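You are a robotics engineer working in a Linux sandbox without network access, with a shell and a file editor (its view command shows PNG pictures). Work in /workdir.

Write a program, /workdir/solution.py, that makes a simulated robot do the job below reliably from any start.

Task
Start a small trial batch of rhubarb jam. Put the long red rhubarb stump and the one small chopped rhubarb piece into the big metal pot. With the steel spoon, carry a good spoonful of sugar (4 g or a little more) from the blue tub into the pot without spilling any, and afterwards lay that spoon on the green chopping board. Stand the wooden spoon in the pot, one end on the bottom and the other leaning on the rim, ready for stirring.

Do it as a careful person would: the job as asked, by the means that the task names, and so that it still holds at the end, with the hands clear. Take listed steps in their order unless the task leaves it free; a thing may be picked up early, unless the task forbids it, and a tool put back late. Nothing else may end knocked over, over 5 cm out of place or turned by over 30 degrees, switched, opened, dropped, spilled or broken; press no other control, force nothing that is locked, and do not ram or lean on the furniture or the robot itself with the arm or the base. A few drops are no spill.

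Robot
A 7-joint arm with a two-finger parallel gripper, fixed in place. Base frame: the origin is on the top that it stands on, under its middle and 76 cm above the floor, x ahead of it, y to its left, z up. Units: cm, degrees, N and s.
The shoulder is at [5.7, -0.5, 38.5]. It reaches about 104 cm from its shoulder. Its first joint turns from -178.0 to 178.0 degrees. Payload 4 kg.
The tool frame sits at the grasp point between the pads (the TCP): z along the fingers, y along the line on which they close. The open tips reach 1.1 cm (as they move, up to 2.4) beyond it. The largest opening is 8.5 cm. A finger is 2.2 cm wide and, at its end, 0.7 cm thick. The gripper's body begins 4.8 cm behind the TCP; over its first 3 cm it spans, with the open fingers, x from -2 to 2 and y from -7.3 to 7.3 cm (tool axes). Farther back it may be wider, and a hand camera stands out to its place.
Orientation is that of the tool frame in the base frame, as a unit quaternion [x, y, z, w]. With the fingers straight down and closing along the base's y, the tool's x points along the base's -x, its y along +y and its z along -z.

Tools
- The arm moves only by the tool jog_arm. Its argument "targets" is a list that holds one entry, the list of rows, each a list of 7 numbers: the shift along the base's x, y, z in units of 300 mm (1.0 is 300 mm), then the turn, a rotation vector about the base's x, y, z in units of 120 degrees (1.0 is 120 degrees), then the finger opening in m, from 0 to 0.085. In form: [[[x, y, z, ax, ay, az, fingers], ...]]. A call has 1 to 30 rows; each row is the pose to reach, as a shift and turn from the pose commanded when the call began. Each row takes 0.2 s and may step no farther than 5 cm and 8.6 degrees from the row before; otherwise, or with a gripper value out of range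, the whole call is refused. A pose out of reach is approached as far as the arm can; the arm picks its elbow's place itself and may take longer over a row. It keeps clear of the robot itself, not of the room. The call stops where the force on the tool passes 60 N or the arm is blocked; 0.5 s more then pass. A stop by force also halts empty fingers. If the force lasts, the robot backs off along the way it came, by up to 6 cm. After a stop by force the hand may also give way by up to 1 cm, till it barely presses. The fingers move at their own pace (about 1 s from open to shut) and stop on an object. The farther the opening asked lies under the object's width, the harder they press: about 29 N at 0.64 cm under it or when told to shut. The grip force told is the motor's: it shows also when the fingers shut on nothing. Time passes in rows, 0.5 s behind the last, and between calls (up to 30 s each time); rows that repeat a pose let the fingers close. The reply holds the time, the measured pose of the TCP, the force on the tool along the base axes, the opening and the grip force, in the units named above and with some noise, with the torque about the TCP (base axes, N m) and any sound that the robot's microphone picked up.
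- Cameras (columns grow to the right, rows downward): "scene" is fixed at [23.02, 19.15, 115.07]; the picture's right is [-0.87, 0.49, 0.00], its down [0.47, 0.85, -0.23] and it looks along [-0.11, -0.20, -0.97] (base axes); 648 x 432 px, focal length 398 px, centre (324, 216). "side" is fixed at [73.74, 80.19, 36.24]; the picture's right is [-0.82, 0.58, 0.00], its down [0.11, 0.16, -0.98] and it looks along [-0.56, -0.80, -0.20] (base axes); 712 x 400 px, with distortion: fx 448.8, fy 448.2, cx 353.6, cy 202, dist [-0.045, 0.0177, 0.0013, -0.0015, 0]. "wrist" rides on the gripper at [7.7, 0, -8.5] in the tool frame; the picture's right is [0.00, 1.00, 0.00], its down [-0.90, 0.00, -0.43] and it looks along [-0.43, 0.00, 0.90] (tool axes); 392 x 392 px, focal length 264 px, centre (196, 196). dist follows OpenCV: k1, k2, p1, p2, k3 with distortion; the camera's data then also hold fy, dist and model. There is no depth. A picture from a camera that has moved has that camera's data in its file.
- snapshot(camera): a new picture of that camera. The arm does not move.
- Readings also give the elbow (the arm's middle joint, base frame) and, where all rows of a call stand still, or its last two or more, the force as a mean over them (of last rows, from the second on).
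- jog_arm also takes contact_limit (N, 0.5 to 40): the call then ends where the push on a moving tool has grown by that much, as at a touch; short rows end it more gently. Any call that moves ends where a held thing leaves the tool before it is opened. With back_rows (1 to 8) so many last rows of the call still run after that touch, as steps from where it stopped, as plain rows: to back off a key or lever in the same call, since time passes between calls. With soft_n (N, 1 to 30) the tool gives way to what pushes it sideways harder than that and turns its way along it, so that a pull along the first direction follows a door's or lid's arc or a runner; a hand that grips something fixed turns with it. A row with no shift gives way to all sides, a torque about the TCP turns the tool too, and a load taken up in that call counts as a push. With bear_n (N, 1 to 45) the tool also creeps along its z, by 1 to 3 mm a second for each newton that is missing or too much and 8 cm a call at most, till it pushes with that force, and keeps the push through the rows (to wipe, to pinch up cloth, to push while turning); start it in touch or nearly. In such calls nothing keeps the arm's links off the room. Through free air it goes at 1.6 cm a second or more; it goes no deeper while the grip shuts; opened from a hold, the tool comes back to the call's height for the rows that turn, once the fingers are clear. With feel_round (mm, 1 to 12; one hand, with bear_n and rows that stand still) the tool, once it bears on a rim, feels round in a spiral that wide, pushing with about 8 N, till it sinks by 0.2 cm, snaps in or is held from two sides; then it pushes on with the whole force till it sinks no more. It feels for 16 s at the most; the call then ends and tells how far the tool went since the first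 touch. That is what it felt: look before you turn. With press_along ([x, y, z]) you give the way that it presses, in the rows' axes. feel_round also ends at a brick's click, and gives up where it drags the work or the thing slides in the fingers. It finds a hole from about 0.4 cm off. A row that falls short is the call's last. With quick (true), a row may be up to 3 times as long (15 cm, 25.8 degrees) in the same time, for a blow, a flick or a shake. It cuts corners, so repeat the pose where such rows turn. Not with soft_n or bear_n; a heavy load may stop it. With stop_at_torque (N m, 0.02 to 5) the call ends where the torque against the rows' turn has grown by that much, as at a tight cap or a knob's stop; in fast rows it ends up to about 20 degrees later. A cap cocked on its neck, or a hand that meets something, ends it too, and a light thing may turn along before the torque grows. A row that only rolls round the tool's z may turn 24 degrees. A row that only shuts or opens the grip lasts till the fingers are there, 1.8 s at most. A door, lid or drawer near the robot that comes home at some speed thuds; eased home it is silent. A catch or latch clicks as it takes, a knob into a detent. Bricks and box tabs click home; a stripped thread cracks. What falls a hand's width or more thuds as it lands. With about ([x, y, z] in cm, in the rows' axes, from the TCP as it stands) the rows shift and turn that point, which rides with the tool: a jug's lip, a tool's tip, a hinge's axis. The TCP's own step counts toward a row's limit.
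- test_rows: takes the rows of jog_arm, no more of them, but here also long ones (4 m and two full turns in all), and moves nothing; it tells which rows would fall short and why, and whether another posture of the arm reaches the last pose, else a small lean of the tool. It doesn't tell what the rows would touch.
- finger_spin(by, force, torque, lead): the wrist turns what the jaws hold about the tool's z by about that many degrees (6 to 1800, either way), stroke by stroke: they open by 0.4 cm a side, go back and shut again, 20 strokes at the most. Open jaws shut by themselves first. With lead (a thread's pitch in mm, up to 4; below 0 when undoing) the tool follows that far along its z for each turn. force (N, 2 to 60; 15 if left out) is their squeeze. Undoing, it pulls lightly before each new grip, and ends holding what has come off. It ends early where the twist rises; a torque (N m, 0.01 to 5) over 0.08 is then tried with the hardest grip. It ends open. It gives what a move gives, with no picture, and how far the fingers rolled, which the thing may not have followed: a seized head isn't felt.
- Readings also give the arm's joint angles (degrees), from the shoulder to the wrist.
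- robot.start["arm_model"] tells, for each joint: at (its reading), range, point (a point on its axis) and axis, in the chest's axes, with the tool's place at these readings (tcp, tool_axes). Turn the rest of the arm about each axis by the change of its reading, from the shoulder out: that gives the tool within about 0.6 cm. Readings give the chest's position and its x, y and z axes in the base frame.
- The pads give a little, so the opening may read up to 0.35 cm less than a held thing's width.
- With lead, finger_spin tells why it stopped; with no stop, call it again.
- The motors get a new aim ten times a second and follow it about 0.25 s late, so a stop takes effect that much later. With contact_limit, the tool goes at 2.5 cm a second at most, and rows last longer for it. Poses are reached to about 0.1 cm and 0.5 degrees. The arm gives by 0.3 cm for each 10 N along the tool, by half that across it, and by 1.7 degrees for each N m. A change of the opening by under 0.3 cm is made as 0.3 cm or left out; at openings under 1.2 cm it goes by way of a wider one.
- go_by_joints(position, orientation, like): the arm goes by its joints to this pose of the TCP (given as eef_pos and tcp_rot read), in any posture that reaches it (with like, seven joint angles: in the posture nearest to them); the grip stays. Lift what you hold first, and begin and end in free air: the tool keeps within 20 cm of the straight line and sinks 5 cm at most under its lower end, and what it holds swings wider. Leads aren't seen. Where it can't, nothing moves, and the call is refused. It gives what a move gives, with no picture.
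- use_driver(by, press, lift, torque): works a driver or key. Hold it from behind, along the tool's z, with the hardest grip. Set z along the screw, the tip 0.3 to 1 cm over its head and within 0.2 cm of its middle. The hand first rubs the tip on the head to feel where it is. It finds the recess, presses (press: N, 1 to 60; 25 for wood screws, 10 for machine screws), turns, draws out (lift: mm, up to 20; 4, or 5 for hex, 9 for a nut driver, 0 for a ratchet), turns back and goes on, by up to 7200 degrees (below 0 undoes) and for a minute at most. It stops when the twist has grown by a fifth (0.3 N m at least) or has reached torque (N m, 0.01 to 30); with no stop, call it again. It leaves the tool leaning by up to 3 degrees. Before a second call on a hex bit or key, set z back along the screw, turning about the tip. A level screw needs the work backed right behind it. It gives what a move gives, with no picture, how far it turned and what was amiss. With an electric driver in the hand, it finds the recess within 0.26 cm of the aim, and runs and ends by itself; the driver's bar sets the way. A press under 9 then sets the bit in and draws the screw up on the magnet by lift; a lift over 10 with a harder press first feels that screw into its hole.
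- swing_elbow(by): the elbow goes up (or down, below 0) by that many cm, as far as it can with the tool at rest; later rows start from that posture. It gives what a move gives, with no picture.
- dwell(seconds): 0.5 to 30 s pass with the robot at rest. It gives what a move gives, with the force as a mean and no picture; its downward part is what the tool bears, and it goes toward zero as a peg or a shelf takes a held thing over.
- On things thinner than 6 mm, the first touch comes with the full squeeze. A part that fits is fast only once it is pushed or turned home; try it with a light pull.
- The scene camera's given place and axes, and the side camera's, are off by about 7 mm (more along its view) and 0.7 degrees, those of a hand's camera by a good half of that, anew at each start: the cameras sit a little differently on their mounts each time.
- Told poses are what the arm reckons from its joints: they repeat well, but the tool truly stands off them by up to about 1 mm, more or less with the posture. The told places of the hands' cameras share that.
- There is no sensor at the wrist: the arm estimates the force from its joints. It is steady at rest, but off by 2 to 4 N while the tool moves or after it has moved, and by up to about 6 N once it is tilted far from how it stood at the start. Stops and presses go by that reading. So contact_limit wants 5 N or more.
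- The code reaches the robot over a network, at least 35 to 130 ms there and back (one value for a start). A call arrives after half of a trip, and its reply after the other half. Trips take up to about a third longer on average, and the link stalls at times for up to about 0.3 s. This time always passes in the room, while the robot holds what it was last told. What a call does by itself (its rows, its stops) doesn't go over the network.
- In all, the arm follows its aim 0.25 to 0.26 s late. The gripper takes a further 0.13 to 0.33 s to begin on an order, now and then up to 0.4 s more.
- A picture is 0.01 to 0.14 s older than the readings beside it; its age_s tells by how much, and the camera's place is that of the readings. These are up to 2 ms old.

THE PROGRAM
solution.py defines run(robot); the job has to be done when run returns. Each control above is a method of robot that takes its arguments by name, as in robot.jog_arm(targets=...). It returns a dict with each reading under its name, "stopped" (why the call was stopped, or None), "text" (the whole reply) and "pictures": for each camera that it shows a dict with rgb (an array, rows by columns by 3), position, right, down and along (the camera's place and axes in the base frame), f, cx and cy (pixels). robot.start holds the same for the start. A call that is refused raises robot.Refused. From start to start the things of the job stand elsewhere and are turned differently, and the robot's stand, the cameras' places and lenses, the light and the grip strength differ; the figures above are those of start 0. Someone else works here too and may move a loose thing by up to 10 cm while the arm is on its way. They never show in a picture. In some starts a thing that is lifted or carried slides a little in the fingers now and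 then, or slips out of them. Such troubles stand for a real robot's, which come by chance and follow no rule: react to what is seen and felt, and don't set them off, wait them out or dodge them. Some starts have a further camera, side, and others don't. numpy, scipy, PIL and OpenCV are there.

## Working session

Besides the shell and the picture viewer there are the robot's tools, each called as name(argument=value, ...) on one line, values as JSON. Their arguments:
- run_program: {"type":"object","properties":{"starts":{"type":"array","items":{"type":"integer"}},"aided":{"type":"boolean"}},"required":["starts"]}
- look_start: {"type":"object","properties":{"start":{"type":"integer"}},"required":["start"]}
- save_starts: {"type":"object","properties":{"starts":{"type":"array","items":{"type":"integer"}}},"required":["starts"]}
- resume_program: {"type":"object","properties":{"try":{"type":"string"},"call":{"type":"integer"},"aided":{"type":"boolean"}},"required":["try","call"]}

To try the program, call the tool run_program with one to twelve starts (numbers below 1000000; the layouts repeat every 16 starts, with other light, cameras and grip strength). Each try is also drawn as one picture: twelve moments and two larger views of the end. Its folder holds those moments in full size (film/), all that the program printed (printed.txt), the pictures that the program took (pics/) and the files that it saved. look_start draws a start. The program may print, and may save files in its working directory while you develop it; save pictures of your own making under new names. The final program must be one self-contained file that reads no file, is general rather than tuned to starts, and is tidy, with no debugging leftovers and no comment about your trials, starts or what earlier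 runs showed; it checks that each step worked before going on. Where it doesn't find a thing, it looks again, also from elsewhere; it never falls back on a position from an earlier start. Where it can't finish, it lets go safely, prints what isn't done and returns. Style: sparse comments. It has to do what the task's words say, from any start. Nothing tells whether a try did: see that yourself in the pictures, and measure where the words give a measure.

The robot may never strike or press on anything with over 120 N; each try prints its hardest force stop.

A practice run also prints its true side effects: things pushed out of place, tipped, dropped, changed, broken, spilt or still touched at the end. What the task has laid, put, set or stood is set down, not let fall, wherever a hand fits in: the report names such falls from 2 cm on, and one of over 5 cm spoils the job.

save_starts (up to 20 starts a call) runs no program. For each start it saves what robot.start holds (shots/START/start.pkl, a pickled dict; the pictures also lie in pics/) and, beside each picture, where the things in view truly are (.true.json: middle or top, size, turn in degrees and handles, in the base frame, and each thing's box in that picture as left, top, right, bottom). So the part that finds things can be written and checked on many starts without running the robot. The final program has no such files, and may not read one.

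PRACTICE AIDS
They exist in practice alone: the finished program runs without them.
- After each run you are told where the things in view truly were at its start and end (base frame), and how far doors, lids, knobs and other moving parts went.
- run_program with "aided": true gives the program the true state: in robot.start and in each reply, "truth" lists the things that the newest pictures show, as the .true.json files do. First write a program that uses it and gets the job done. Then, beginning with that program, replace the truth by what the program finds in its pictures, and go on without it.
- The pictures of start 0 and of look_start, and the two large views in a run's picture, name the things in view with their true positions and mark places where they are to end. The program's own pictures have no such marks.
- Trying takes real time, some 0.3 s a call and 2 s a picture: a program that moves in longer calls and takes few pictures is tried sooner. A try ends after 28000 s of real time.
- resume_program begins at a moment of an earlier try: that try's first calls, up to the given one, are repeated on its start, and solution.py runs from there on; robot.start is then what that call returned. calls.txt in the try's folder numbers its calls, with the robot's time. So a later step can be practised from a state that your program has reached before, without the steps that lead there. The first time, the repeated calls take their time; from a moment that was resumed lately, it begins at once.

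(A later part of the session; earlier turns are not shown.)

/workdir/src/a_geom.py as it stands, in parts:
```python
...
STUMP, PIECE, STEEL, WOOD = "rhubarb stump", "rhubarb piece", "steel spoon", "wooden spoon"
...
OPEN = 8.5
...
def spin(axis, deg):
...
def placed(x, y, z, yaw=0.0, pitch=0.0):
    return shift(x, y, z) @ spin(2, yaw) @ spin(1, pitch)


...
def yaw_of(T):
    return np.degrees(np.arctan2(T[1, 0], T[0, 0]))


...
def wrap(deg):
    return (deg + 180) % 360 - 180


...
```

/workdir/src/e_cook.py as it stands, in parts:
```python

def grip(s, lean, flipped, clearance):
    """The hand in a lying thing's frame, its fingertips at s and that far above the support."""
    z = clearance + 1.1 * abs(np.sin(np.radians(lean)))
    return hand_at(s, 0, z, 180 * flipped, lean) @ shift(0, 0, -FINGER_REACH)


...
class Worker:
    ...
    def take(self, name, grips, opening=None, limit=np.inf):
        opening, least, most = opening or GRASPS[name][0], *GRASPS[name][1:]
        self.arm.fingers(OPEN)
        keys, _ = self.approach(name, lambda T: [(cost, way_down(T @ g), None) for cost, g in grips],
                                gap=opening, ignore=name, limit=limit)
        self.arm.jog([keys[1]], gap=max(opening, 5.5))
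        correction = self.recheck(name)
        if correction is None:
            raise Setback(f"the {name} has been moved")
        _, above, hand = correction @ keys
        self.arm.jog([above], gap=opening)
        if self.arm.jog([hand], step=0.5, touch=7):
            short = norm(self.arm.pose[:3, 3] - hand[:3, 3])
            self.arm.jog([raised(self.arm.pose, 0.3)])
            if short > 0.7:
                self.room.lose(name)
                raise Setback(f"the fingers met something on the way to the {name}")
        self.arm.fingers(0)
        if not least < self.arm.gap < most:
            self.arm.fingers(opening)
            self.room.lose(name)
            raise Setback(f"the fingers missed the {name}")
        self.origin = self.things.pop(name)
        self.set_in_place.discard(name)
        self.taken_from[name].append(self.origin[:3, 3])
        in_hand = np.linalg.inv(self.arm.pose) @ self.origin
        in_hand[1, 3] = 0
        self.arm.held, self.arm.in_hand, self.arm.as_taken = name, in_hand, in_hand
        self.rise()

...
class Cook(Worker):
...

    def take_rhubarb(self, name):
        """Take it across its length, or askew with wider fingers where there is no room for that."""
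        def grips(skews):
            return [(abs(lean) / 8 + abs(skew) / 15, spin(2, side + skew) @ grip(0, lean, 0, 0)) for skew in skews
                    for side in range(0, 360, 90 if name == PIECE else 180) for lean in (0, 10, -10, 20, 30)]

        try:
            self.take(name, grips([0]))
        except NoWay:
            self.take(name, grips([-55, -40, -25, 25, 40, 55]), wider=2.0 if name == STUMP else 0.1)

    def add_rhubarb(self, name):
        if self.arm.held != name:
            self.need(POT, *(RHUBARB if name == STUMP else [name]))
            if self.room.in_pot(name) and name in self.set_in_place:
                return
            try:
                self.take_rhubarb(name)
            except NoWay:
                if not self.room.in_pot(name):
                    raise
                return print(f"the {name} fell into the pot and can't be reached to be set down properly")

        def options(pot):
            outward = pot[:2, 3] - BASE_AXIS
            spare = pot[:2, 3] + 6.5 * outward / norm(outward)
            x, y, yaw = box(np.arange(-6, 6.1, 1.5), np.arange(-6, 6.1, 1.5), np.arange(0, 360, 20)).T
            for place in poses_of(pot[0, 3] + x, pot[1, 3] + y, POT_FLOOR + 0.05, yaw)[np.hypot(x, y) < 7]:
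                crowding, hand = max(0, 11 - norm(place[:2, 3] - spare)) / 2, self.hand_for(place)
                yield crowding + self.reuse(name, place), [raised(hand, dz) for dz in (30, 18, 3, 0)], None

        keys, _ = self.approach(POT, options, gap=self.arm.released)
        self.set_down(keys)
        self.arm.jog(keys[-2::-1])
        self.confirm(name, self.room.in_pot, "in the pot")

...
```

```bash
cd /workdir && cat src/c_view.py src/d_eyes.py
```

```text
class View:
    """A picture with its camera; frame has the axes right, down, along."""

    def __init__(self, picture, mount=np.eye(4)):
        self.rgb = np.asarray(picture["rgb"], np.float32)
        self.frame = shift(np.array(picture["position"], float))
        axes = np.column_stack([picture[k] for k in ("right", "down", "along")])
        self.frame[:3, :3] = Rot.from_matrix(axes).as_matrix()
        self.focal = np.array([picture["f"], picture.get("fy", picture["f"])], float)
        self.centre = np.array([picture["cx"], picture["cy"]], float) - 0.5
        self.hand = self.frame @ np.linalg.inv(mount)
        self.usable = np.ones(self.rgb.shape[:2], np.uint8)
        self.depth = np.full(self.rgb.shape[:2], np.nan, np.float32)

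    @property
    def eye(self):
        return self.frame[:3, 3]

    def project(self, p):
        local = (p - self.eye) @ self.frame[:3, :3]
        return local[..., :2] / local[..., 2:].clip(0.5) * self.focal + self.centre

    def rays(self, uv):
        flat = (uv - self.centre) / self.focal
        return np.concatenate([flat, np.ones_like(flat[..., :1])], -1) @ self.frame[:3, :3].T

    def covered_by(self, corners):
        """The pixels behind the convex body with these corners."""
        mask = np.zeros(self.usable.shape, np.uint8)
        corners = corners[(corners - self.eye) @ self.frame[:3, 2] > 0.5]
        if len(corners):
            cv2.fillConvexPoly(mask, cv2.convexHull(self.project(corners).astype(np.int32)), 1)
        return mask > 0

    def adjust(self, offset, gap):
        """Shift the camera on its mount and mark the pixels that the hand hides."""
        self.frame[:3, 3] += self.hand[:3, :3] @ offset
        self.usable[:] = 1
        for side in (-1, 1):
            tip = 1.4 + (FINGER_REACH - 1.1) * np.sqrt(max(0, 1 - (gap / OPEN) ** 2))
            pad = box((-1.3, 1.3), (gap / 2 - 0.15, gap / 2 + 1.1), (-3, tip))
            link = np.vstack([box((-2, 2), (gap / 2 + 0.3, gap / 2 + 2.6), (tip - 5.5, tip - 4.2)),
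                              box((-2, 2), (1.2, 6), (-6, -5.5))])
            back = np.vstack([box((-1, 1), (gap / 2, gap / 2 + 1.6), (tip - 1.2, tip - 1)), link])
            for part in (pad, link, back, box((-2, 2), (0, 4), (-6, -4.6))):
                self.usable[self.covered_by(apply(self.hand, part * [1, side, 1]))] = 0


def box(*spans):
    return np.array(list(itertools.product(*spans)), float)


def sample(image, uv, outside=0):
    """The image's values at any array of pixel places."""
    flat = uv.reshape(-1, 2).astype(np.float32)
    grid = np.resize(flat, (len(flat) // 1024 + 1, 1024, 2))
    values = cv2.remap(image, grid, None, cv2.INTER_LINEAR, borderValue=(outside,) * 4)
    return values.reshape(-1, *image.shape[2:])[:len(flat)].reshape(uv.shape[:-1] + image.shape[2:])


def blur(image, sigma):
    return cv2.GaussianBlur(image, (0, 0), sigma)


def climb(score, start, spans, rounds=4, count=7):
    """Grid search that closes in on the best of score(candidates)."""
    best, spans = np.array(start, float), np.array(spans, float)
    for n in np.broadcast_to(count, rounds):
        candidates = best + box(*[np.linspace(-s, s, n if s else 1) for s in spans])
        values = score(candidates)
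        best, spans = candidates[values.argmax()], spans * 2.4 / (n - 1)
    return best, values.max()


def mount_offset(views, gap):
    """How far the hand's camera sits off its told place, from the light side faces of the open pads."""
    gray = np.log(np.mean([v.rgb.mean(2) for v in views], 0) + 8)
    inner, outer = gap / 2, gap / 2 + 0.7
    edges = [((1.1, y, z), (0, way, 0)) for y, way in ((inner, 1), (outer, -1)) for z in np.linspace(-2.4, 0.6, 10)]
    edges += [((1.1, y, -2.65), (0, 0, 1)) for y in np.linspace(inner + 0.15, outer - 0.15, 5)]
    places, inward = np.vstack([edges, np.array(edges) * [1, -1, 1]]).transpose(1, 0, 2)
    view, offset = views[0], np.zeros(3)
    for span, count, sigma, step in ((1.8, 31, 1.5, 0.1), (0.2, 9, 0.7, 0.05)):
        image = blur(gray, sigma)

        def score(offsets):
            inside, outside = (sample(image, view.project(apply(view.hand, places + k * inward - offsets[:, None])),
                                      np.nan) for k in (step, -step))
            return np.nan_to_num(np.tanh((inside - outside) / 0.3)).mean(1)

        offset, _ = climb(score, offset, [span] * 3, 2, (count, 5))
    return offset


def stereo(view, others, near, far):
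    """Points that match between a view and others taken beside it; leaves their depths in the view."""
    def texture(v):
        image = blur(v.rgb, 0.6)
        return (image - blur(image, 3)) * v.usable[..., None]

    def window(a, b):
        return cv2.blur(cv2.transform(a * b, np.ones((1, 3))), (7, 7))

    size = view.usable.shape[::-1]
    K = np.array([[view.focal[0], 0, view.centre[0]], [0, view.focal[1], view.centre[1]], [0, 0, 1]])
    baseline = max(norm(o.eye - view.eye) for o in others)
    inverse = np.arange(1 / far, 1 / near, 1 / (baseline * view.focal[0]))
    own = texture(view)
    power = window(own, own) + 4
    each = np.zeros((len(others), len(inverse), *view.usable.shape), np.float32)
    for other, scores in zip(others, each):
        image, move = texture(other), np.linalg.inv(other.frame) @ view.frame
        for k, w in enumerate(inverse):
            H = K @ (move[:3, :3] + np.outer(move[:3, 3], [0, 0, w])) @ np.linalg.inv(K)
            seen = cv2.warpPerspective(image, H, size, flags=cv2.INTER_LINEAR | cv2.WARP_INVERSE_MAP)
            scores[k] = window(own, seen) / np.sqrt(power * (window(seen, seen) + 4))
    scores = (each.mean(0) + each.min(0)) / 2
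    best = scores[1:-1].argmax(0)[None] + 1
    before, top, after = (np.take_along_axis(scores, best + k, 0)[0] for k in (-1, 0, 1))
    rival = np.where(abs(np.arange(len(inverse))[:, None, None] - best) > 3, scores, -1).max(0)
    good = (top > 0.62) & (top - rival > 0.06) & (top >= np.maximum(before, after)) & (view.usable > 0)
    level = np.where(good, best[0], -9).astype(np.int16)
    cv2.filterSpeckles(level, -9, 60, 1)
    rows, cols = np.nonzero(level >= 0)
    fine = (best[0] + (after - before) / (2 * (2 * top - before - after) + 1e-6))[rows, cols]
    view.depth[rows, cols] = depth = 1 / np.interp(fine, np.arange(len(inverse)), inverse)
    return view.eye + view.rays(np.column_stack([cols, rows])) * depth[:, None]


def solid_parts(points, views):
    """The points on a centimetre grid, without those that most views see through and without stray clusters."""
    beyond = np.array([sample(v.depth, v.project(points), np.nan) - (points - v.eye) @ v.frame[:3, 2] for v in views])
    points = points[(abs(beyond) < 3).sum(0) > (beyond > 3).sum(0)]
    cells, counts = np.unique(np.round(points), axis=0, return_counts=True)
    cells = cells[counts >= 2]
    links = cKDTree(cells).sparse_distance_matrix(cKDTree(cells), 2.1)
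    labels = connected_components(links)[1]
    return cells[np.bincount(labels)[labels] >= 20]


def ring(radius, z):
    return np.column_stack([radius * heading(np.arange(0, 360, 6)), np.full(60, z)])


def outline(corners, count):
    """Points spread along a counter-clockwise polygon, and the inward direction at each."""
    corners = np.vstack([corners, corners[:1]])
    length = np.cumsum([0, *norm(np.diff(corners, axis=0))])
    marks = (np.arange(count) + 0.5) * length[-1] / count
    points, ahead = (np.column_stack([np.interp(marks + d, length, c) for c in corners.T]) for d in (0, 0.02))
    inward = np.cross([0, 0, 1], ahead - points)
    return points, inward / norm(inward)[:, None]


def both_sides(shape):
    return np.vstack([shape * [1, -1, 1], shape[::-1]])


OUTLINES = {name: outline(both_sides(shape), 40 + 6 * int(shape[-1, 0])) for name, shape in SHAPES.items()}
OUTLINES[STUMP] = outline(np.array([[-3.7, -1.3, 1], [-1.5, -1.1, 1], [0, -1.05, 1], [1.5, -1.25, 1], [3.3, -1.85, 1],
                                    [3.7, 0.95, 1], [0, 1.1, 1], [-2, 0.9, 1], [-3.9, 0.55, 1]]), 50)
OUTLINES[POT] = outline(ring(POT_LIP, POT_H), 90)
OUTLINES[TUB] = outline(ring(TUB_LIP, TUB_H), 70)
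BAR = outline(both_sides(box((15.15, 16.45), (4,), (14.6,))), 30)
OUTLINES[HANDLES] = [np.vstack([part, part * [-1, -1, 1]]) for part in BAR]
OUTLINES[BOARD] = outline(both_sides(box((-1, 1), (1,), (1,)) * [*BOARD_HALF, BOARD_H]), 100)

# Colours as the logarithms of red and of blue over green, and how far they may stray.
COLOURS = {STUMP: (0.75, 0, 0.5, 0.3), PIECE: (0.7, -0.03, 0.5, 0.3), STEEL: (0.02, 0, 0.4, 0.4),
           WOOD: (0.22, -0.38, 0.3, 0.3), POT: (0, -0.03, 0.35, 0.35), TUB: (-0.3, 0.25, 0.3, 0.3),
           BOARD: (-0.26, -1.15, 0.4, 0.55), HANDLES: (0, 0, 0.3, 0.3), TABLE: (0.62, -0.5, 0.4, 0.45),
           FLESH: (0.25, -0.16, 0.2, 0.18)}


def tints(rgb):
    return cv2.transform(np.log(rgb + 8), np.array([[1, -1, 0], [0, -1, 1], [0, 0.6, 0]]))


def likeness(name, tint):
    red, blue, red_spread, blue_spread = COLOURS[name]
    like = np.exp(-((tint[..., 0] - red) / red_spread) ** 2 - ((tint[..., 1] - blue) / blue_spread) ** 2)
    return np.maximum(like, 0.75 * likeness(FLESH, tint)) if name in RHUBARB else like


def mean_of_seen(values):
    """The mean along the first axis without the gaps, and where there is one."""
    count = np.isfinite(values).sum(0)
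    return np.nansum(values, 0) / count.clip(1), count > 0


def sugar_in_bowl(view, spoon):
    """Grams on the steel spoon, from the area in which dark gaps between grains run both ways."""
    cell = 0.05
    x, y = np.mgrid[2.8:10.2:cell, -2.6:2.6:cell]
    image = sample(view.rgb, view.project(apply(spoon, np.dstack([x, y, 0 * x + 1.55]))))
    gray = np.log(blur(image, 1).min(2) + 25)
    bowl = ((abs(y) < section(STEEL, x)[0] - 0.2) & (x > 4.3) & (x < 9.2)).astype(np.float32)
    gaps = [blur(cv2.morphologyEx(gray, cv2.MORPH_BLACKHAT, np.ones(bar, np.uint8)).clip(0, 0.3) * bowl, 5)
            for bar in ((9, 1), (1, 9))]
    grainy = np.minimum(*gaps) / blur(bowl, 5).clip(0.01) * bowl
    pile = grainy > 0.5 * max(0.07, np.percentile(grainy[bowl > 0], 90))
    patches = cv2.findContours(pile.astype(np.uint8), cv2.RETR_EXTERNAL, cv2.CHAIN_APPROX_SIMPLE)[0]
    if not patches:
        return 0.0
    area = cv2.contourArea(cv2.convexHull(max(patches, key=cv2.contourArea))) * cell ** 2
    return 0.42 * area ** 1.2


class Matcher:
    """Scores poses by how much of a thing's outline shows as an edge with the thing's colour inside."""

    def __init__(self, name, sights, about, tolerance):
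        self.name, self.sights = name, []
        self.points, self.inward = OUTLINES[name]
        points = apply(about, self.points).reshape(-1, 3)
        for view, image in sights:
            pixel = norm(points.mean(0) - view.eye) / view.focal[0]
            step = max(tolerance, 1.3 * pixel)
            if np.isfinite(sample(image, view.project(points), np.nan)).any():
                soft = blur(np.nan_to_num(image), 0.4 * step / pixel)
                soft[ndimage.maximum_filter(np.isnan(image[..., 0]), int(step / pixel) + 2)] = np.nan
                self.sights.append((view, soft, step))

    def __call__(self, poses):
        points, inward = apply(poses, self.points), self.inward @ poses[:, :3, :3].transpose(0, 2, 1)
        values = np.full((max(1, len(self.sights)), *points.shape[:2]), np.nan)
        for value, (view, image, step) in zip(values, self.sights):
            inner, outer = (sample(image, view.project(points + k * inward), np.nan) for k in (step, -step))
            core = sample(image, view.project(points + 0.7 * inward), np.nan) if self.name in RHUBARB else inner
            unrest = np.nan_to_num(norm(outer - np.roll(outer, 1, 1)))
            edge = np.tanh(norm(inner - outer) / 0.4) - 0.5 * np.tanh(unrest / 0.4)
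            value[:] = edge * likeness(self.name, core)
        value, seen = mean_of_seen(values)
        return value.sum(1) / np.sqrt(seen.sum(1).clip(1) * len(self.points))


class Eyes:
    def __init__(self, robot, arm, room):
        self.robot, self.arm, self.room = robot, arm, room
        self.things = room.things
        self.mount = np.linalg.inv(arm.pose) @ View(robot.start["pictures"]["wrist"]).frame
        self.offset, self.cast = np.zeros((2, 3), np.float32)
        self.bare_map = self.hunch = None

    def shoot(self):
        time.sleep(0.4)  # the arm comes to rest
        view = View(self.robot.snapshot(camera="wrist")["pictures"]["wrist"], self.mount)
        view.adjust(self.offset, self.arm.gap)
        return view

    def calibrate(self, views):
        """Correct the camera's place and its colour cast by the look of the fingers."""
        offset = mount_offset(views, self.arm.gap)
        self.offset += offset
        for view in views:
            view.adjust(offset, self.arm.gap)
        self.cast[:2] = np.median(np.vstack([tints(v.rgb)[v.usable == 0] for v in views]), 0)[:2]

    def sight(self, view, name, low=True):
        """The view with its tints, blank where the robot or, for a low thing, anything else is in the way."""
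        hidden = (view.usable == 0) | view.covered_by(box((-9.8, 11.7), (-13.3, 21.9), (6.7, 10.1)))
        for radius, top, xy in ((11, 7, (0, 0)), (5.5, 40, BASE_AXIS)):
            hidden |= view.covered_by(np.vstack([ring(radius, 0), ring(radius, top)]) + (*xy, 0))
        others = {self.arm.held: view.hand @ self.arm.in_hand} if self.arm.held else {}
        if low:
            others.update(self.things)
        for other, T in others.items():
            if other in SHAPES and other != name:
                balls = balls_of(other, T)
                for pair in zip(balls, balls[1:]):
                    hidden |= view.covered_by(np.vstack([b[:3] + ring(b[3] + 0.6, z) for b in pair for z in (-.6, .6)]))
            elif other == TUB:
                hidden |= view.covered_by(apply(T, np.vstack([ring(5, 0), ring(TUB_LIP, TUB_H)])))
            elif other == POT:
                floor, mouth = (view.covered_by(apply(T, ring(POT_R, z))) for z in (0, POT_H))
                body = apply(T, np.vstack([ring(POT_LIP, 0), ring(POT_LIP, POT_H)]))
                hidden |= view.covered_by(body) & ~(floor & (mouth | (view.eye[2] < POT_H + 5)))
        if low and self.room.clutter:
            cells = self.room.clutter.data
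            depth = (cells - view.eye) @ view.frame[:3, 2]
            specks = np.zeros_like(view.usable)
            for (u, v), d in zip(view.project(cells[depth > 5]), depth[depth > 5]):
                cv2.circle(specks, (int(u), int(v)), int(view.focal[0] / d) + 1, 1, -1)
            hidden |= specks > 0
        image = tints(view.rgb) - self.cast
        image[hidden] = np.nan
        return view, image

    def support(self, name, xy):
        z = np.zeros(xy.shape[:-1])
        if name in SHAPES and BOARD in self.things:
            board = self.things[BOARD]
            z[(abs((xy - board[:2, 3]) @ board[:2, :2]) < BOARD_HALF).all(-1)] = BOARD_H
        if name in SHAPES and POT in self.things:
            z[norm(xy - self.things[POT][:2, 3]) < POT_R] = POT_FLOOR
        return z

    def candidates(self, name, sights, centre, reach, count=10):
        """Places and turns where the thing's colour shows in about its shape, on a map made of the views."""
        points, inward = OUTLINES[name]
        size = norm(points[:, :2]).max()
        cell = 0.4 if size > 5 else 0.3
        half, n = int(size / cell) + 1, int((reach + size) / cell)
        xy = centre + cell * np.moveaxis(np.mgrid[-n:n + 1, -n:n + 1], 0, -1)
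        grid = np.dstack([xy, self.support(name, xy) + points[:, 2].mean()])
        like, seen = mean_of_seen([sample(blur(likeness(name, image), 0.8), view.project(grid), np.nan)
                                   for view, image in sights])
        slopes = np.nan_to_num(np.gradient(np.where(seen, like, np.nan))).astype(np.float32)
        best, turn = np.zeros((2, *like.shape))
        for yaw in [0] if name in (POT, TUB) else np.arange(0, 360, min(15, 55 / size)):
            R = spin(2, yaw)[:2, :2]
            kernels = np.zeros((2 * half + 1, 2 * half + 1, 2), np.float32)
            np.add.at(kernels, tuple(np.round(R @ points[:, :2].T / cell).astype(int) + half), inward[:, :2] @ R.T)
            response = sum(cv2.filter2D(slopes[k], -1, kernels[..., k], borderType=cv2.BORDER_CONSTANT) for k in (0, 1))
            turn[response > best], best = yaw, np.maximum(best, response)
        if name in SHAPES and self.bare_map is not None:
            best[(self.bareness(xy) < -5) & (self.support(name, xy) == 0)] = 0
        peaks = (best == ndimage.maximum_filter(best, 7)) & (best > 0.3 * best.max()) & (norm(xy - centre) < reach)
        return np.column_stack([xy[peaks], turn[peaks]])[np.argsort(-best[peaks])[:count]]

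    def fit(self, name, sights, start, near, tolerance, span):
        """The best pose around a start, and its score; what the pictures leave open stays as in near."""
        size = norm(OUTLINES[name][0][:, :2]).max()
        matcher = Matcher(name, sights, placed(*start[:2], 0, start[2]), tolerance)

        def score(c):
            value = matcher(poses_of(c[:, 0], c[:, 1], self.support(name, c[:, :2]), c[:, 2]))
            if near is None:
                return value
            off = norm(c[:, :2] - near[:2, 3]) + abs(wrap(c[:, 2] - yaw_of(near))) * size / 60
            return value + 0.04 * np.exp(-off / 2)

        return climb(score, start, [span, span, 0 if name in (POT, TUB) else min(25, 60 * span / size)], 3, (7, 5, 5))

    def fits_lying(self, name, views, near, reach):
        sights = [self.sight(view, name, name in SHAPES) for view in views]
        starts = [*self.candidates(name, sights, BASE_AXIS if near is None else near[:2, 3], reach)]
        if near is not None:
            starts.append(np.array([*near[:2, 3], yaw_of(near)]))
        rough = sorted((self.fit(name, sights, start, near, 0.35, 0.8) for start in starts), key=lambda f: -f[1])
        for start, _ in rough[:3]:
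            (x, y, yaw), value = self.fit(name, sights, start, near, 0.25 if name == STUMP else 0.17, 0.3)
            yield placed(x, y, self.support(name, np.array([[x, y]]))[0], yaw), value

    def fits_at_pot(self, name, views):
        """The steel spoon lying in the pot; the wooden one standing in it or lying across its rim."""
        pot = self.things[POT]
        grid = box(np.arange(-10, 10.1, 0.8), np.arange(-10, 10.1, 0.8), np.arange(0, 360, 3))
        grid = grid[(norm(grid[:, :2]) < 10) & ((grid[:, :2] * heading(grid[:, 2])).sum(1) > 0)]
        matcher = Matcher(name, [self.sight(view, name, name == STEEL) for view in views], raised(pot, 8), 0.35)
        for stands, turn in itertools.product((False, True) if name == WOOD else (False,), (0, 180)):
            def poses(c):
                flat = poses_of(*(pot[:2, 3] + c[:, :2]).T, POT_H if name == WOOD else POT_FLOOR, c[:, 2])
                return (leaning(pot, c[:, :2], c[:, 2]) if stands else flat) @ spin(2, turn)

            def score(c):
                return np.concatenate([matcher(poses(part)) for part in np.array_split(c, 10)])

            best, value = climb(score, grid[score(grid).argmax()], (0.6, 0.6, 3), 2)
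            yield poses(best[None])[0], value

    def find(self, name, views, near=None, reach=85):
        """Note where a thing is. A single view has to show a small thing well, unless it is where expected."""
        def merit(fit):
            expected = near is not None and norm(fit[0][:3, 3] - near[:3, 3]) < 1.2
            return fit[1] - (0.35 if expected or name not in SHAPES or len(views) > 2 else 0.5)

        fits = [(near, 0), *self.fits_lying(name, views, near, reach)]
        if name in (STEEL, WOOD) and POT in self.things and (name in self.room.lost or self.room.in_pot(name)):
            fits += self.fits_at_pot(name, views)
        self.hunch, best = max(fits, key=lambda fit: fit[1]), max(fits, key=merit)
        if merit(best) < 0:
            return False
        T = best[0]
        if name == POT and (near is None or norm(T[:3, 3] - near[:3, 3]) > 1.2):
            turns = np.array([T @ spin(2, yaw) for yaw in range(0, 180, 2)])
            T = turns[Matcher(HANDLES, [self.sight(v, POT, False) for v in views], turns, 0.4)(turns).argmax()]
        elif name == POT:
            T[:3, :3] = near[:3, :3]
        self.room.put(name, T)
        return True

    def map_table(self, groups):
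        """Note what stands up from the table, and where its top is not bare."""
        middles, unknown = [group[1] for group in groups], []
        self.room.clutter = None
        for before, view, after in groups:
            points = stereo(view, [before, after], 13, 300)
            known = view.covered_by(apply(self.things[POT], ring(POT_R, POT_H)))
            known = np.float32(known | np.isnan(self.sight(view, TABLE)[1][..., 0]))
            unknown.append(points[sample(cv2.dilate(known, np.ones((11, 11))), view.project(points)) == 0])
        points = np.vstack(unknown)
        keep = (points[:, 2] > 5.5) & (self.room.to_stand(points) > 3) & (self.room.to_column(points) > 4)
        keep &= (norm(points[:, :2] - self.things[POT][:2, 3]) > 20) | (points[:, 2] > 26)
        self.room.clutter = cKDTree(solid_parts(points[keep], middles))
        grid = np.dstack([*np.meshgrid(*[np.arange(-90, 90, 0.6)] * 2), np.zeros((300, 300))])
        like, _ = mean_of_seen([sample(likeness(TABLE, image), view.project(grid), np.nan)
                                for view, image in (self.sight(v, TABLE) for v in middles)])
        bare = (like > 0.35) | (cKDTree(balls_of(STEEL, self.things[STEEL])[:, :3]).query(grid)[0] < 4)
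        self.bare_map = 0.6 * (ndimage.distance_transform_edt(bare) - ndimage.distance_transform_edt(~bare))

    def bareness(self, xy):
        """How far places lie within the bare part of the table; negative outside of it."""
        return sample(np.float32(self.bare_map), (xy + 90) / 0.6, -99)

    def bare_places(self, name, around):
        """Poses near a place where the thing would lie on the bare table with room about it."""
        x, y, yaw = box(np.arange(-28, 29, 4), np.arange(-28, 29, 4), np.arange(0, 360, 30)).T
        places = poses_of(x + around[0, 3], y + around[1, 3], 0, yaw)
        points = apply(places, balls_of(name, np.eye(4))[:, :3])
        free = (self.bareness(points[..., :2]) > 4.5) & (self.room.to_all(points, name) > 4)
        return places[(free & (self.support(name, points[..., :2]) == 0)).all(1)]

    def check_hold(self):
        """Look how the steel spoon has slid, pivoted and rolled since it was taken; gives the view and its pose."""
        view, taken = self.shoot(), self.arm.as_taken
        s = (np.linalg.inv(taken) @ [0, 0, FINGER_REACH - 0.9, 1])[0]
        pinch = placed(s, 0, section(STEEL, s)[1], 0, -11)
        points, inward = outline(both_sides(SHAPES[STEEL][4:]), 130)

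        def moved(c):
            back, side, sunk, pitch, roll = c.T
            pivot = pinch @ poses_of(0, 0, 0, 0, pitch, roll) @ np.linalg.inv(pinch)
            return taken @ pivot @ poses_of(-back, side, -0.4 * back - sunk)

        def scorer(step):
            image = np.where(view.usable[..., None], blur(tints(view.rgb), 11 * step), np.float32("nan"))

            def score(c):
                inner, outer = (sample(image, view.project(apply(view.hand @ moved(c), points + k * inward)), np.nan)
                                for k in (step, -step))
                unlikely = 0.5 * c[:, 2] ** 2 + 1.2e-3 * (c[:, 3] - 4 * c[:, 0]) ** 2 + 1e-3 * abs(c[:, 4])
                return mean_of_seen(np.tanh(norm(inner - outer) / 0.35).T)[0] - unlikely
            return score

        rolls = (-14, 0, 14) if self.arm.gap > 0.5 else (-85, 85)
        grid = box(np.arange(-1.4, 3.5, 0.2), (-0.15, 0.15), (-0.3, 0, 0.3), np.arange(-10, 21, 1.5), rolls)
        rough = scorer(0.13)
        best, _ = climb(rough, grid[rough(grid).argmax()], (0.25, 0.2, 0.3, 2, 8), 2, 5)
        best, _ = climb(scorer(0.07), best, (0.15, 0.08, 0.15, 1.5, 3), 2, 5)
        slid = (abs(best[[0, 2, 3]]) > (0.3, 0.3, 2)).any()
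        # A spoon on its edge is laid down half righted, and then falls flat.
        self.arm.in_hand = moved((best * [slid, 0, slid, slid, 1]).clip(-35, 35)[None])[0]
        return view, view.hand @ moved(best[None])[0]

    def sugar_level(self, views):
        if not self.find(TUB, views, self.things[TUB], 13):
            self.room.lose(TUB)
            raise Setback("the sugar tub is not where it was")
        points = stereo(views[1], views[::2], 12, 50)
        heights = points[norm(points[:, :2] - self.things[TUB][:2, 3]) < 4, 2]
        if len(heights) < 100 or not 5 < np.median(heights) < TUB_H:
            raise Setback("the sugar's level can't be made out")
        return np.median(heights) - 0.45

    def sugar_on_spoon(self):
        return sugar_in_bowl(*self.check_hold())
```

```bash
cd /workdir && cat dev/build.sh dev/build_shadow.sh dev/build_inject.sh dev/mockall.sh; ls dev; cat dev/reach.py; cat dev/shadow*.py 2>/dev/null | head -150
```

```text
cd /workdir; cat src/[a-e]_*.py > solution.py
cd /workdir; cat src/[a-d]_*.py dev/shadow.py src/e_cook.py > solution.py
cd /workdir; cat src/[a-d]_*.py dev/shadow.py src/e_cook.py dev/inject.py > solution.py; echo "DROPS = $1" >> solution.py; python -c "import solution"
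cd /workdir; export OMP_NUM_THREADS=1 OPENBLAS_NUM_THREADS=1
python dev/mock.py 0 1 2 3 4 5 6 7 > /tmp/m1.txt 2>&1 &
python dev/mock.py 8 9 10 11 12 13 14 15 > /tmp/m2.txt 2>&1; wait; cat /tmp/m1.txt /tmp/m2.txt | grep -v '^done:' | grep -v '^about' | uniq -c
base.py
build.sh
build_inject.sh
build_shadow.sh
build_truth.sh
cam.py
clutter.npy
crops.py
holds.py
inject.py
kin.py
lib.py
mkclutter.py
mkscoop.py
mock.py
mockall.sh
mont.py
pick.py
reach.py
replay.py
sc.py
scores.py
shadow.py
show.sh
survey_try.py
t1.py
t10.py
t11.py
t12.py
t13.py
t14.py
t15.py
t16.py
t17.py
t18.py
t19.py
t2.py
t20.py
t21.py
t22.py
t23.py
t24.py
t25.py
t26.py
t27.py
t28.py
t29.py
t3.py
t30.py
t31.py
t32.py
t33.py
t34.py
t35.py
t36.py
t37.py
t38.py
t39.py
t4.py
t40.py
t41.py
t42.py
t43.py
t44.py
t45.py
t46.py
t47.py
t48.py
t49.py
t5.py
t50.py
t6.py
t7.py
t8.py
t9.py
tip.py
tk.py
truth_eyes.py
where.py
exec(open('/workdir/dev/mock.py').read().rsplit("if __name__",1)[0])
def fam(name,skews,ss,leans,tilts=(0,)):
    return [(abs(l)/8+abs(k)/15, shift(s,0,0)@spin(2,side+k)@grip(0,l,0,0)) for k in skews for s in ss for side in range(0,360,90 if name==PIECE else 180) for l in leans]
L=(0,10,-10,20,30,40,50)
F={STUMP:[('norm',5.5,fam(STUMP,[0],[0],(0,10,-10,20,30))),('skew5.5',5.5,fam(STUMP,[-30,-15,0,15,30],[0,-2,2],L)),('tight4.2',4.2,fam(STUMP,[-10,0,10],[0,-2,2],L)),('sk7.5',7.5,fam(STUMP,[-55,-40,40,55],[0],L)),('ends',8.5,fam(STUMP,[70,80,90,100,110],[0],L))],
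   PIECE:[('norm',5,fam(PIECE,[0],[0],(0,10,-10,20,30))),('skew5',5,fam(PIECE,[-30,-15,0,15,30,45],[0],L)),('skew4',4,fam(PIECE,[-30,-15,0,15,30,45],[0],L))]}
if __name__=='__main__':
  name={'s':STUMP,'p':PIECE}[sys.argv[1]]; rng=np.random.default_rng(0)
  for zone in ('in','out'):
    rows=[]
    for n in (0,10,4):
        r=Mock(n); c=Cook(r); c.things.update({k:r.world[k] for k in (POT,TUB,BOARD,WOOD,STEEL)}); c.eyes.map_table(None); pot=c.things[POT]
        toward=np.degrees(np.arctan2(*(c.things[BOARD]-pot)[1::-1,3])); cnt=0
        while cnt<20:
            rad=np.sqrt(rng.uniform(0,11**2)) if zone=='in' else rng.uniform(12,20); a=toward+(rng.uniform(-100,100) if zone=='in' else rng.uniform(-40,25))
            T=placed(*(pot[:2,3]+rad*heading(a)),.5*(zone=='in'),rng.uniform(0,360)); b=balls_of(name,T)
            if (c.room.to_all(b[:,:3],name)-b[:,3]).min()<-.1: continue
            c.things[name]=T; cnt+=1
            rows.append([rad]+[bool(c.rank([(k,way_down(T@g),None) for k,g in G],gap=o,ignore=name)) for _,o,G in F[name]])
    R=np.array(rows); print(name,zone,{f[0]:R[:,i+1].mean().round(2) for i,f in enumerate(F[name])},'cum',np.maximum.accumulate(R[:,1:],1).mean(0),'first+each',np.maximum(R[:,1:2],R[:,1:]).mean(0),'last+each',np.maximum(R[:,-1:],R[:,1:]).mean(0),'failed radii',np.sort(R[~R[:,1:].any(1),0]).round(1))


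import pickle, time, builtins
TRUE = {STUMP: 'rhubarb stump', PIECE: 'rhubarb piece', STEEL: 'spoon', WOOD: 'wooden spoon', POT: 'stock pot', TUB: 'sugar tub', BOARD: 'chopping board'}
def note(*a):
    with open('shadow.txt', 'a') as f: builtins.print(*a, file=f)
def print(*a):
    note(*a)
    if not str(a[0]).startswith('done'): builtins.print(*a)
def true_pose(name, truth):
    for t in truth:
        if t['name'] == TRUE[name]:
            T = placed(t['centre'][0], t['centre'][1], t['foot_top_z'][0], t['yaw'])
            return T @ shift(0, 1.75, 0) if name == BOARD else T
def err(name,T,G):
    if T is None or G is None: return 'none'
    if name==STUMP: G=G@shift(0,.35,0)
    E=np.linalg.inv(G)@T; p={PIECE:90,BOARD:180,POT:180}.get(name,360)
    return f'dx {E[0,3]:5.2f} dy {E[1,3]:5.2f} dz {E[2,3]:5.2f} yaw {(yaw_of(E)+p/2)%p-p/2:6.1f}' if name not in (TUB,) else f'dx {T[0,3]-G[0,3]:5.2f} dy {T[1,3]-G[1,3]:5.2f}'
class Tap:
    def __init__(s, robot): s.robot, s.count = robot, 0
    def __getattr__(s, n):
        f = getattr(s.robot, n)
        if n not in ('jog_arm', 'snapshot', 'go_by_joints', 'dwell'): return f
        def g(**k):
            s.count += 1; s.last = f(**k); return s.last
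        return g
class Arm(Arm):
    def __init__(self, robot, room): super().__init__(Tap(robot), room)
class Eyes(Eyes):
    def __init__(self, robot, arm, room):
        super().__init__(arm.robot, arm, room); self.log = []
        np.set_printoptions(precision=2, suppress=True, linewidth=200)
    def dump(self):
        pickle.dump(dict(log=self.log, start=self.robot.start, off=self.offset, cast=self.cast, bare_map=None if self.bare_map is None else self.bare_map.astype(np.float32), clutter=None if self.room.clutter is None else self.room.clutter.data), open('log.pkl', 'wb'))
    def shoot(self):
        v = super().shoot(); r = self.robot.last
        t = r.get('truth', [])
        v.truth = t['things'] if isinstance(t, dict) else t
        v.entry = dict(view=r['pictures']['wrist'], pose=self.arm.pose.copy(), q=self.arm.q.copy(), call=self.robot.count, gap=self.arm.gap, truth=v.truth, held=self.arm.held, in_hand=self.arm.in_hand, as_taken=self.arm.as_taken, use=[], things=dict(self.things))
        v.k = len(self.log); self.log.append(v.entry); self.last = v; v.tag = f'  {v.k:3}/{self.robot.count:<3}'
        if v.k > 20: self.dump()
        return v
    def calibrate(self, views):
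        super().calibrate(views)
        for v in views: v.entry['use'].append(('survey',))
        note('  offset', self.offset, 'cast', self.cast)
    def find(self, name, views, near=None, reach=85):
        ok = super().find(name, views, near, reach)
        for v in views: v.entry['use'].append(('find', name, near, reach))
        note(views[-1 if len(views) == 4 else 0].tag + 'v' * (len(views) == 4), f'{name:15} {self.hunch[1]:.2f}', err(name, self.things.get(name), true_pose(name, sum([v.truth for v in views[::-1]], []))) if ok else 'NOT FOUND ' + err(name, self.hunch[0], true_pose(name, sum([v.truth for v in views[::-1]], []))), '' if near is None or not ok else np.array(apart(near, self.things[name])))
        return ok
    def check_hold(self):
        before = self.arm.in_hand
        v, T = super().check_hold()
        v.entry['use'].append(('hold',)); v.entry['fit'] = T
        E = np.linalg.inv(before) @ self.arm.in_hand
        note(v.tag, f'hold gap {self.arm.gap} change', E[:3, 3], round(np.degrees(np.arcsin(-E[2, 0])), 1), 'roll', round(np.degrees(np.arcsin(E[2, 1]))), 'true centre', [((np.linalg.inv(v.hand @ self.arm.in_hand) @ [*t['centre'], 1])[:3], t['tilt']) for t in v.truth if t['name'] == 'spoon'])
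        return v, T
    def sugar_level(self, views):
        for v in views: v.entry['use'].append(('level',))
        z = super().sugar_level(views); note('  level', z)
        return z
    def sugar_on_spoon(self):
        g = super().sugar_on_spoon(); self.last.entry['use'].append(('load', g)); self.dump(); note(self.last.tag, f'load {g:.1f}')
        return g
```

```bash
cd /workdir && python - <<'E'
p='src/e_cook.py'; s=open(p).read()
a=s.index("    def take_rhubarb(self, name):"); b=s.index("    def add_rhubarb(self, name):")
s=s[:a]+'''    def take_rhubarb(self, name):
        """Take it across its length; where there is no room for that, askew, or at last by its ends."""
        def grips(skews, places=(0,), leans=(0, 10, -10, 20, 30, 40, 50)):
            sides = range(0, 360, 90 if name == PIECE else 180)
            return [(abs(lean) / 8 + abs(wrap(4 * skew)) / 60 + abs(s), placed(s, 0, 0, side + skew) @ grip(0, lean))
                    for skew, s, lean, side in itertools.product(skews, places, leans, sides)]

        with contextlib.suppress(NoWay):
            return self.take(name, grips([0], leans=(0, 10, -10, 20, 30)))
        if name == PIECE:
            return self.take(name, grips(range(-30, 60, 15)))
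        with contextlib.suppress(NoWay):
            return self.take(name, grips(range(-30, 45, 15), (0, -2, 2)))
        self.take(name, grips(range(70, 120, 10)), OPEN)

'''+s[b:]
s=s.replace("def grip(s, lean, flipped, clearance):","def grip(s, lean, flipped=False, clearance=0.0):")
s=s.replace('''        in_hand = np.linalg.inv(self.arm.pose) @ self.origin
''','''        askew = wrap(4 * (yaw_of(self.origin) - yaw_of(self.arm.pose @ spin(2, 90)))) / 4
        in_hand = np.linalg.inv(self.arm.pose) @ self.origin @ spin(2, -askew)
''')
open(p,'w').write(s)
E
cat dev/mock.py; cat dev/inject.py; time sh dev/mockall.sh
```

```text
exec(open('/workdir/dev/lib.py').read())
CL=np.load('/workdir/dev/clutter.npy')
class Mock:
    class Refused(Exception): pass
    def __init__(s,n,jitter=None):
        s.start=pickle.load(open(f'/workdir/shots/{n}/start.pkl','rb'))
        tr=sum([json.load(open(f))['things'] for f in glob.glob(f'/workdir/shots/{n}/pics/*.true.json')],[])
        s.world={k:true_pose(k,tr) for k in TRUE}
        M=s.world[POT]@np.linalg.inv(placed(33,-4,0,-45))
        s.clutter=apply(M,CL)
        s.kin=Kinematics(s.start); s.q=np.array(s.start['joint angles'],float); s.gap=8.53; s.held=None; s.t=0; s.calls=0
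        s.room=Room(); s.clutter=s.clutter[s.room.to_stand(s.clutter)>0]; s.room.clutter=cKDTree(s.clutter); s.room.things=s.world; s.pl=Planner(s.kin,s.room); s.worst=(99,0); s.slack=(99,)
        if jitter: jitter(s)
    @property
    def T(s): return s.kin.forward(s.q)[2][0]
    def check(s,T):
        if s.held: s.world[s.held]=T@s.rel
        keep={k:v for k,v in s.world.items() if k in (POT,TUB)}; s.room.things=keep
        body=hand_balls(s.gap)[0]; p=apply(T,body[:,:3])
        c=min((s.room.to_all(p,None)-body[:,3]).min(), s.pl.arm_clearance(s.kin.forward(s.q)[0])[0])
        s.worst=min(s.worst,(round(float(c),1),s.calls)); s.slack=min(s.slack,(round(float(s.kin.slack(s.q))),s.calls,s.q.round().tolist()))
    def reply(s):
        T=s.T; s.calls+=1
        return {'eef_pos':T[:3,3],'tcp_rot':Rot.from_matrix(T[:3,:3]).as_quat(),'joint angles':s.q.copy(),'finger_gap':s.gap,'stopped':None}
    def jog_arm(s,targets,**kw):
        rows=np.array(targets[0]); T0=s.T; assert len(rows)<=30; prev=T0
        for r in rows:
            G=shift(T0[:3,3]+r[:3]*30); G[:3,:3]=Rot.from_rotvec(r[3:6]*120,degrees=True).as_matrix()@T0[:3,:3]
            assert norm(G[:3,3]-prev[:3,3])<5 and np.degrees(Rot.from_matrix(G[:3,:3]@prev[:3,:3].T).magnitude())<8.6; prev=G
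            s.q=s.kin.solve(s.q[None],G[None],4)[0][0]; s.check(s.T); s.t+=.2
        aim=rows[-1,6]*100; assert 0<=aim<=8.5001
        if aim>s.gap+.2: s.held=None
        if aim==0 and not s.held:
            tip=apply(s.T,np.array([[0,0,2.]]))[0]
            for k,w in ((STUMP,2.3),(PIECE,2),(STEEL,.92),(WOOD,1.1)):
                if norm(balls_of(k,s.world[k])[:,:3]-tip).min()<1.5: s.held=k; s.gap=w; s.rel=np.linalg.inv(s.T)@s.world[k]
        if not s.held: s.gap=aim
        s.t+=1; return s.reply()
    def go_by_joints(s,position,orientation,like):
        q0=s.q; s.t+=abs(like-q0).max()/20+1
        for q in np.linspace(q0,like,10): s.q=q; s.check(s.T)
        return s.reply()
RealEyes=Eyes
class Eyes(RealEyes):
    def shoot(s): return None
    def calibrate(s,v): pass
    def map_table(s,g):
        s.room.clutter=cKDTree(s.robot.clutter)
        grid=np.dstack([*np.meshgrid(*[np.arange(-90, 90, 0.6)] * 2), np.zeros((300, 300))]).reshape(-1,3); M=s.robot.world[POT]@np.linalg.inv(placed(33,-4,0,-45)); q=apply(np.linalg.inv(M),grid)
        b=apply(np.linalg.inv(s.robot.world[BOARD]),grid)
        bare=~((q[:,0]>47)|(q[:,0]<-40)|(q[:,1]<-35)|(q[:,1]>62)|(abs(b[:,:2])<BOARD_HALF+(0,1)).all(1)|(s.room.to_stand(grid+[0,0,8])<0)).reshape(300,300)
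        s.bare_map = 0.6 * (ndimage.distance_transform_edt(bare) - ndimage.distance_transform_edt(~bare))
    def find(s,name,views,near=None,reach=None): s.room.put(name,s.robot.world[name].copy()); return True
    def check_hold(s): pass
    def sugar_level(s,v): return 10.0
    def sugar_on_spoon(s): return 6 if norm(apply(s.arm.pose@s.arm.in_hand,STEEL_TIP[None])[0,:2]-s.things[TUB][:2,3])<7 else 0
if __name__=='__main__':
    for n in sys.argv[1:]:
        r=Mock(n); t=time.time(); print('== start',n,r.world[STEEL][:2,3],round(yaw_of(r.world[STEEL])))
        run(r); print('calls',r.calls,'sim s',round(r.t),'cpu',round(time.time()-t,1),'worst clearance',r.worst,'slack',r.slack)


import os, re
class Dropper:
    """Opens the fingers for a moment after a chosen time of carrying."""
    def __init__(s, robot):
        s.robot = robot; s.arm = None; s.carried = {}; s.clock = 0
        seed = int(abs(np.asarray(robot.start['pictures']['wrist']['rgb'], float).sum())) % 100000
        rng = np.random.default_rng(seed)
        s.plan = {n: [rng.uniform(a, b)] for n, (a, b) in DROPS.items()}
        note('drop plan', s.plan)
    def __getattr__(s, n): return getattr(s.robot, n)
    def due(s, span):
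        h = s.arm.held if s.arm else None
        if not h or not s.plan.get(h) or s.arm.grams: return None
        t = s.carried.get(h, 0); s.carried[h] = t + span
        if t + span < s.plan[h][0]: return None
        return max(0, s.plan[h].pop(0) - t) / span
    def jog_arm(s, targets, **k):
        rows = [list(r) for r in targets[0]]; share = None if k else s.due(0.2 * len(rows) + 0.5)
        if share is None: return s.robot.jog_arm(targets=targets, **k)
        i = min(int(share * len(rows)), len(rows) - 1); rows = rows[:26]; rows += [list(rows[-1]) for _ in range(4)]
        for r in rows[i:i + 4]: r[6] = (s.arm.gap + 1.0) / 100
        note('DROP', s.arm.held, 'in jog at', (s.arm.pose[:3, 3] + 30 * np.array(rows[min(i + 2, len(rows) - 1)][:3])).round(1))
        s.robot.jog_arm(targets=[rows]); return s.robot.jog_arm(targets=[[[0] * 7] * 3])
    def go_by_joints(s, position, orientation, like):
        share = s.due(1.5 + abs(like - s.arm.q).max() / 30)
        if share is None: return s.robot.go_by_joints(position=position, orientation=orientation, like=like)
        q = s.arm.q + share * (like - s.arm.q); T = s.arm.kin.forward(q)[2][0]
        s.robot.go_by_joints(position=T[:3, 3].tolist(), like=q.tolist(), orientation=Rot.from_matrix(T[:3, :3]).as_quat().tolist())
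        note('DROP', s.arm.held, 'in travel at', T[:3, 3].round(1))
        v = s.arm.kin.forward(like)[2][0][:3, 3] - T[:3, 3]; v = v / max(norm(v), 1e-6) * 2 / 30
        s.robot.jog_arm(targets=[[[*(v * k).tolist(), 0, 0, 0, (s.arm.gap + 1.0) / 100] for k in (1, 2, 3)]])
        s.robot.jog_arm(targets=[[[0] * 7] * 3])
        return s.robot.go_by_joints(position=position, orientation=orientation, like=like)
class Cook(Cook):
    def __init__(self, robot):
        d = Dropper(robot); super().__init__(d); d.arm = self.arm
    def attempt(self, step, *a):
        if not super().attempt(step, *a):
            print('FAILED', step.__name__, a); super().attempt(self.let_go)
        return True
      1 == start 0 [-4.  26.6] -90
      1 calls 118 sim s 337 cpu 10.8 worst clearance (1.1, 112) slack (15, 0, [-29.0, 23.0, -67.0, 68.0, 22.0, 102.0, 148.0])
      1 == start 1 [ 5.4 27.1] 72
      1 calls 119 sim s 325 cpu 9.5 worst clearance (1.5, 51) slack (8, 86, [-51.0, 16.0, -2.0, 143.0, 45.0, 26.0, 52.0])
      1 == start 2 [ 5.  32.2] -132
      1 calls 121 sim s 340 cpu 9.8 worst clearance (1.1, 115) slack (15, 26, [26.0, -23.0, 4.0, 86.0, 26.0, 102.0, -54.0])
      1 == start 3 [ 6.2 27.6] -83
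      1 calls 117 sim s 325 cpu 10.1 worst clearance (1.1, 111) slack (14, 25, [26.0, -23.0, 4.0, 86.0, 26.0, 103.0, -54.0])
      1 == start 4 [22.9  1.4] -175
      1 calls 101 sim s 298 cpu 5.9 worst clearance (1.5, 88) slack (14, 25, [26.0, -23.0, 4.0, 86.0, 26.0, 103.0, -54.0])
      1 == start 5 [10.9 34.5] 80
      1 calls 118 sim s 332 cpu 8.9 worst clearance (1.1, 112) slack (14, 0, [-23.0, 23.0, -66.0, 66.0, 21.0, 103.0, 144.0])
      1 == start 6 [13.7 27.6] -90
      1 calls 120 sim s 345 cpu 8.8 worst clearance (1.1, 114) slack (7, 0, [113.0, -32.0, 70.0, 68.0, 42.0, 110.0, 155.0])
      1 == start 7 [-4.9 36.8] -160
      1 calls 116 sim s 321 cpu 9.9 worst clearance (1.1, 110) slack (14, 25, [26.0, -23.0, 4.0, 86.0, 26.0, 103.0, -54.0])
      1 == start 8 [ 1.6 35.3] 106
      1 calls 115 sim s 315 cpu 10.4 worst clearance (1.1, 109) slack (14, 25, [26.0, -23.0, 4.0, 86.0, 26.0, 103.0, -54.0])
      1 == start 9 [ 1.9 38.2] -11
      1 calls 117 sim s 315 cpu 10.2 worst clearance (1.1, 111) slack (14, 25, [26.0, -23.0, 4.0, 86.0, 26.0, 103.0, -54.0])
      1 == start 10 [ 6.2 27.3] 128
      1 calls 118 sim s 321 cpu 9.0 worst clearance (1.5, 51) slack (8, 85, [-51.0, 16.0, -2.0, 143.0, 46.0, 26.0, 52.0])
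      1 == start 11 [ 5.3 28.3] -37
      1 calls 118 sim s 327 cpu 10.1 worst clearance (1.1, 112) slack (14, 25, [26.0, -23.0, 4.0, 86.0, 26.0, 103.0, -54.0])
      1 == start 12 [ 9.1 33.7] 163
      1 calls 104 sim s 293 cpu 4.4 worst clearance (1.5, 51) slack (9, 71, [-55.0, 17.0, -3.0, 143.0, 42.0, 24.0, 58.0])
      1 == start 13 [ 7.7 35.7] -128
      1 calls 119 sim s 327 cpu 9.0 worst clearance (1.5, 51) slack (9, 85, [-55.0, 17.0, -3.0, 143.0, 42.0, 24.0, 58.0])
      1 == start 14 [ 5.  39.7] 176
      1 calls 116 sim s 332 cpu 9.9 worst clearance (1.1, 110) slack (14, 25, [26.0, -23.0, 4.0, 86.0, 26.0, 103.0, -54.0])
      1 == start 15 [ 4.  31.1] -33
      1 calls 120 sim s 342 cpu 9.4 worst clearance (1.1, 114) slack (14, 25, [26.0, -23.0, 4.0, 86.0, 26.0, 103.0, -54.0])
real	1m14.111s
user	2m25.255s
sys	0m0.719s
```

```bash
cd /workdir && cp -r src src_v3 && sh dev/build_inject.sh "{STUMP: (1.5, 9), PIECE: (1.5, 9), STEEL: (0.8, 12), WOOD: (2, 14)}" && tail -2 solution.py
```

```text
        return True
DROPS = {STUMP: (1.5, 9), PIECE: (1.5, 9), STEEL: (0.8, 12), WOOD: (2, 14)}
```

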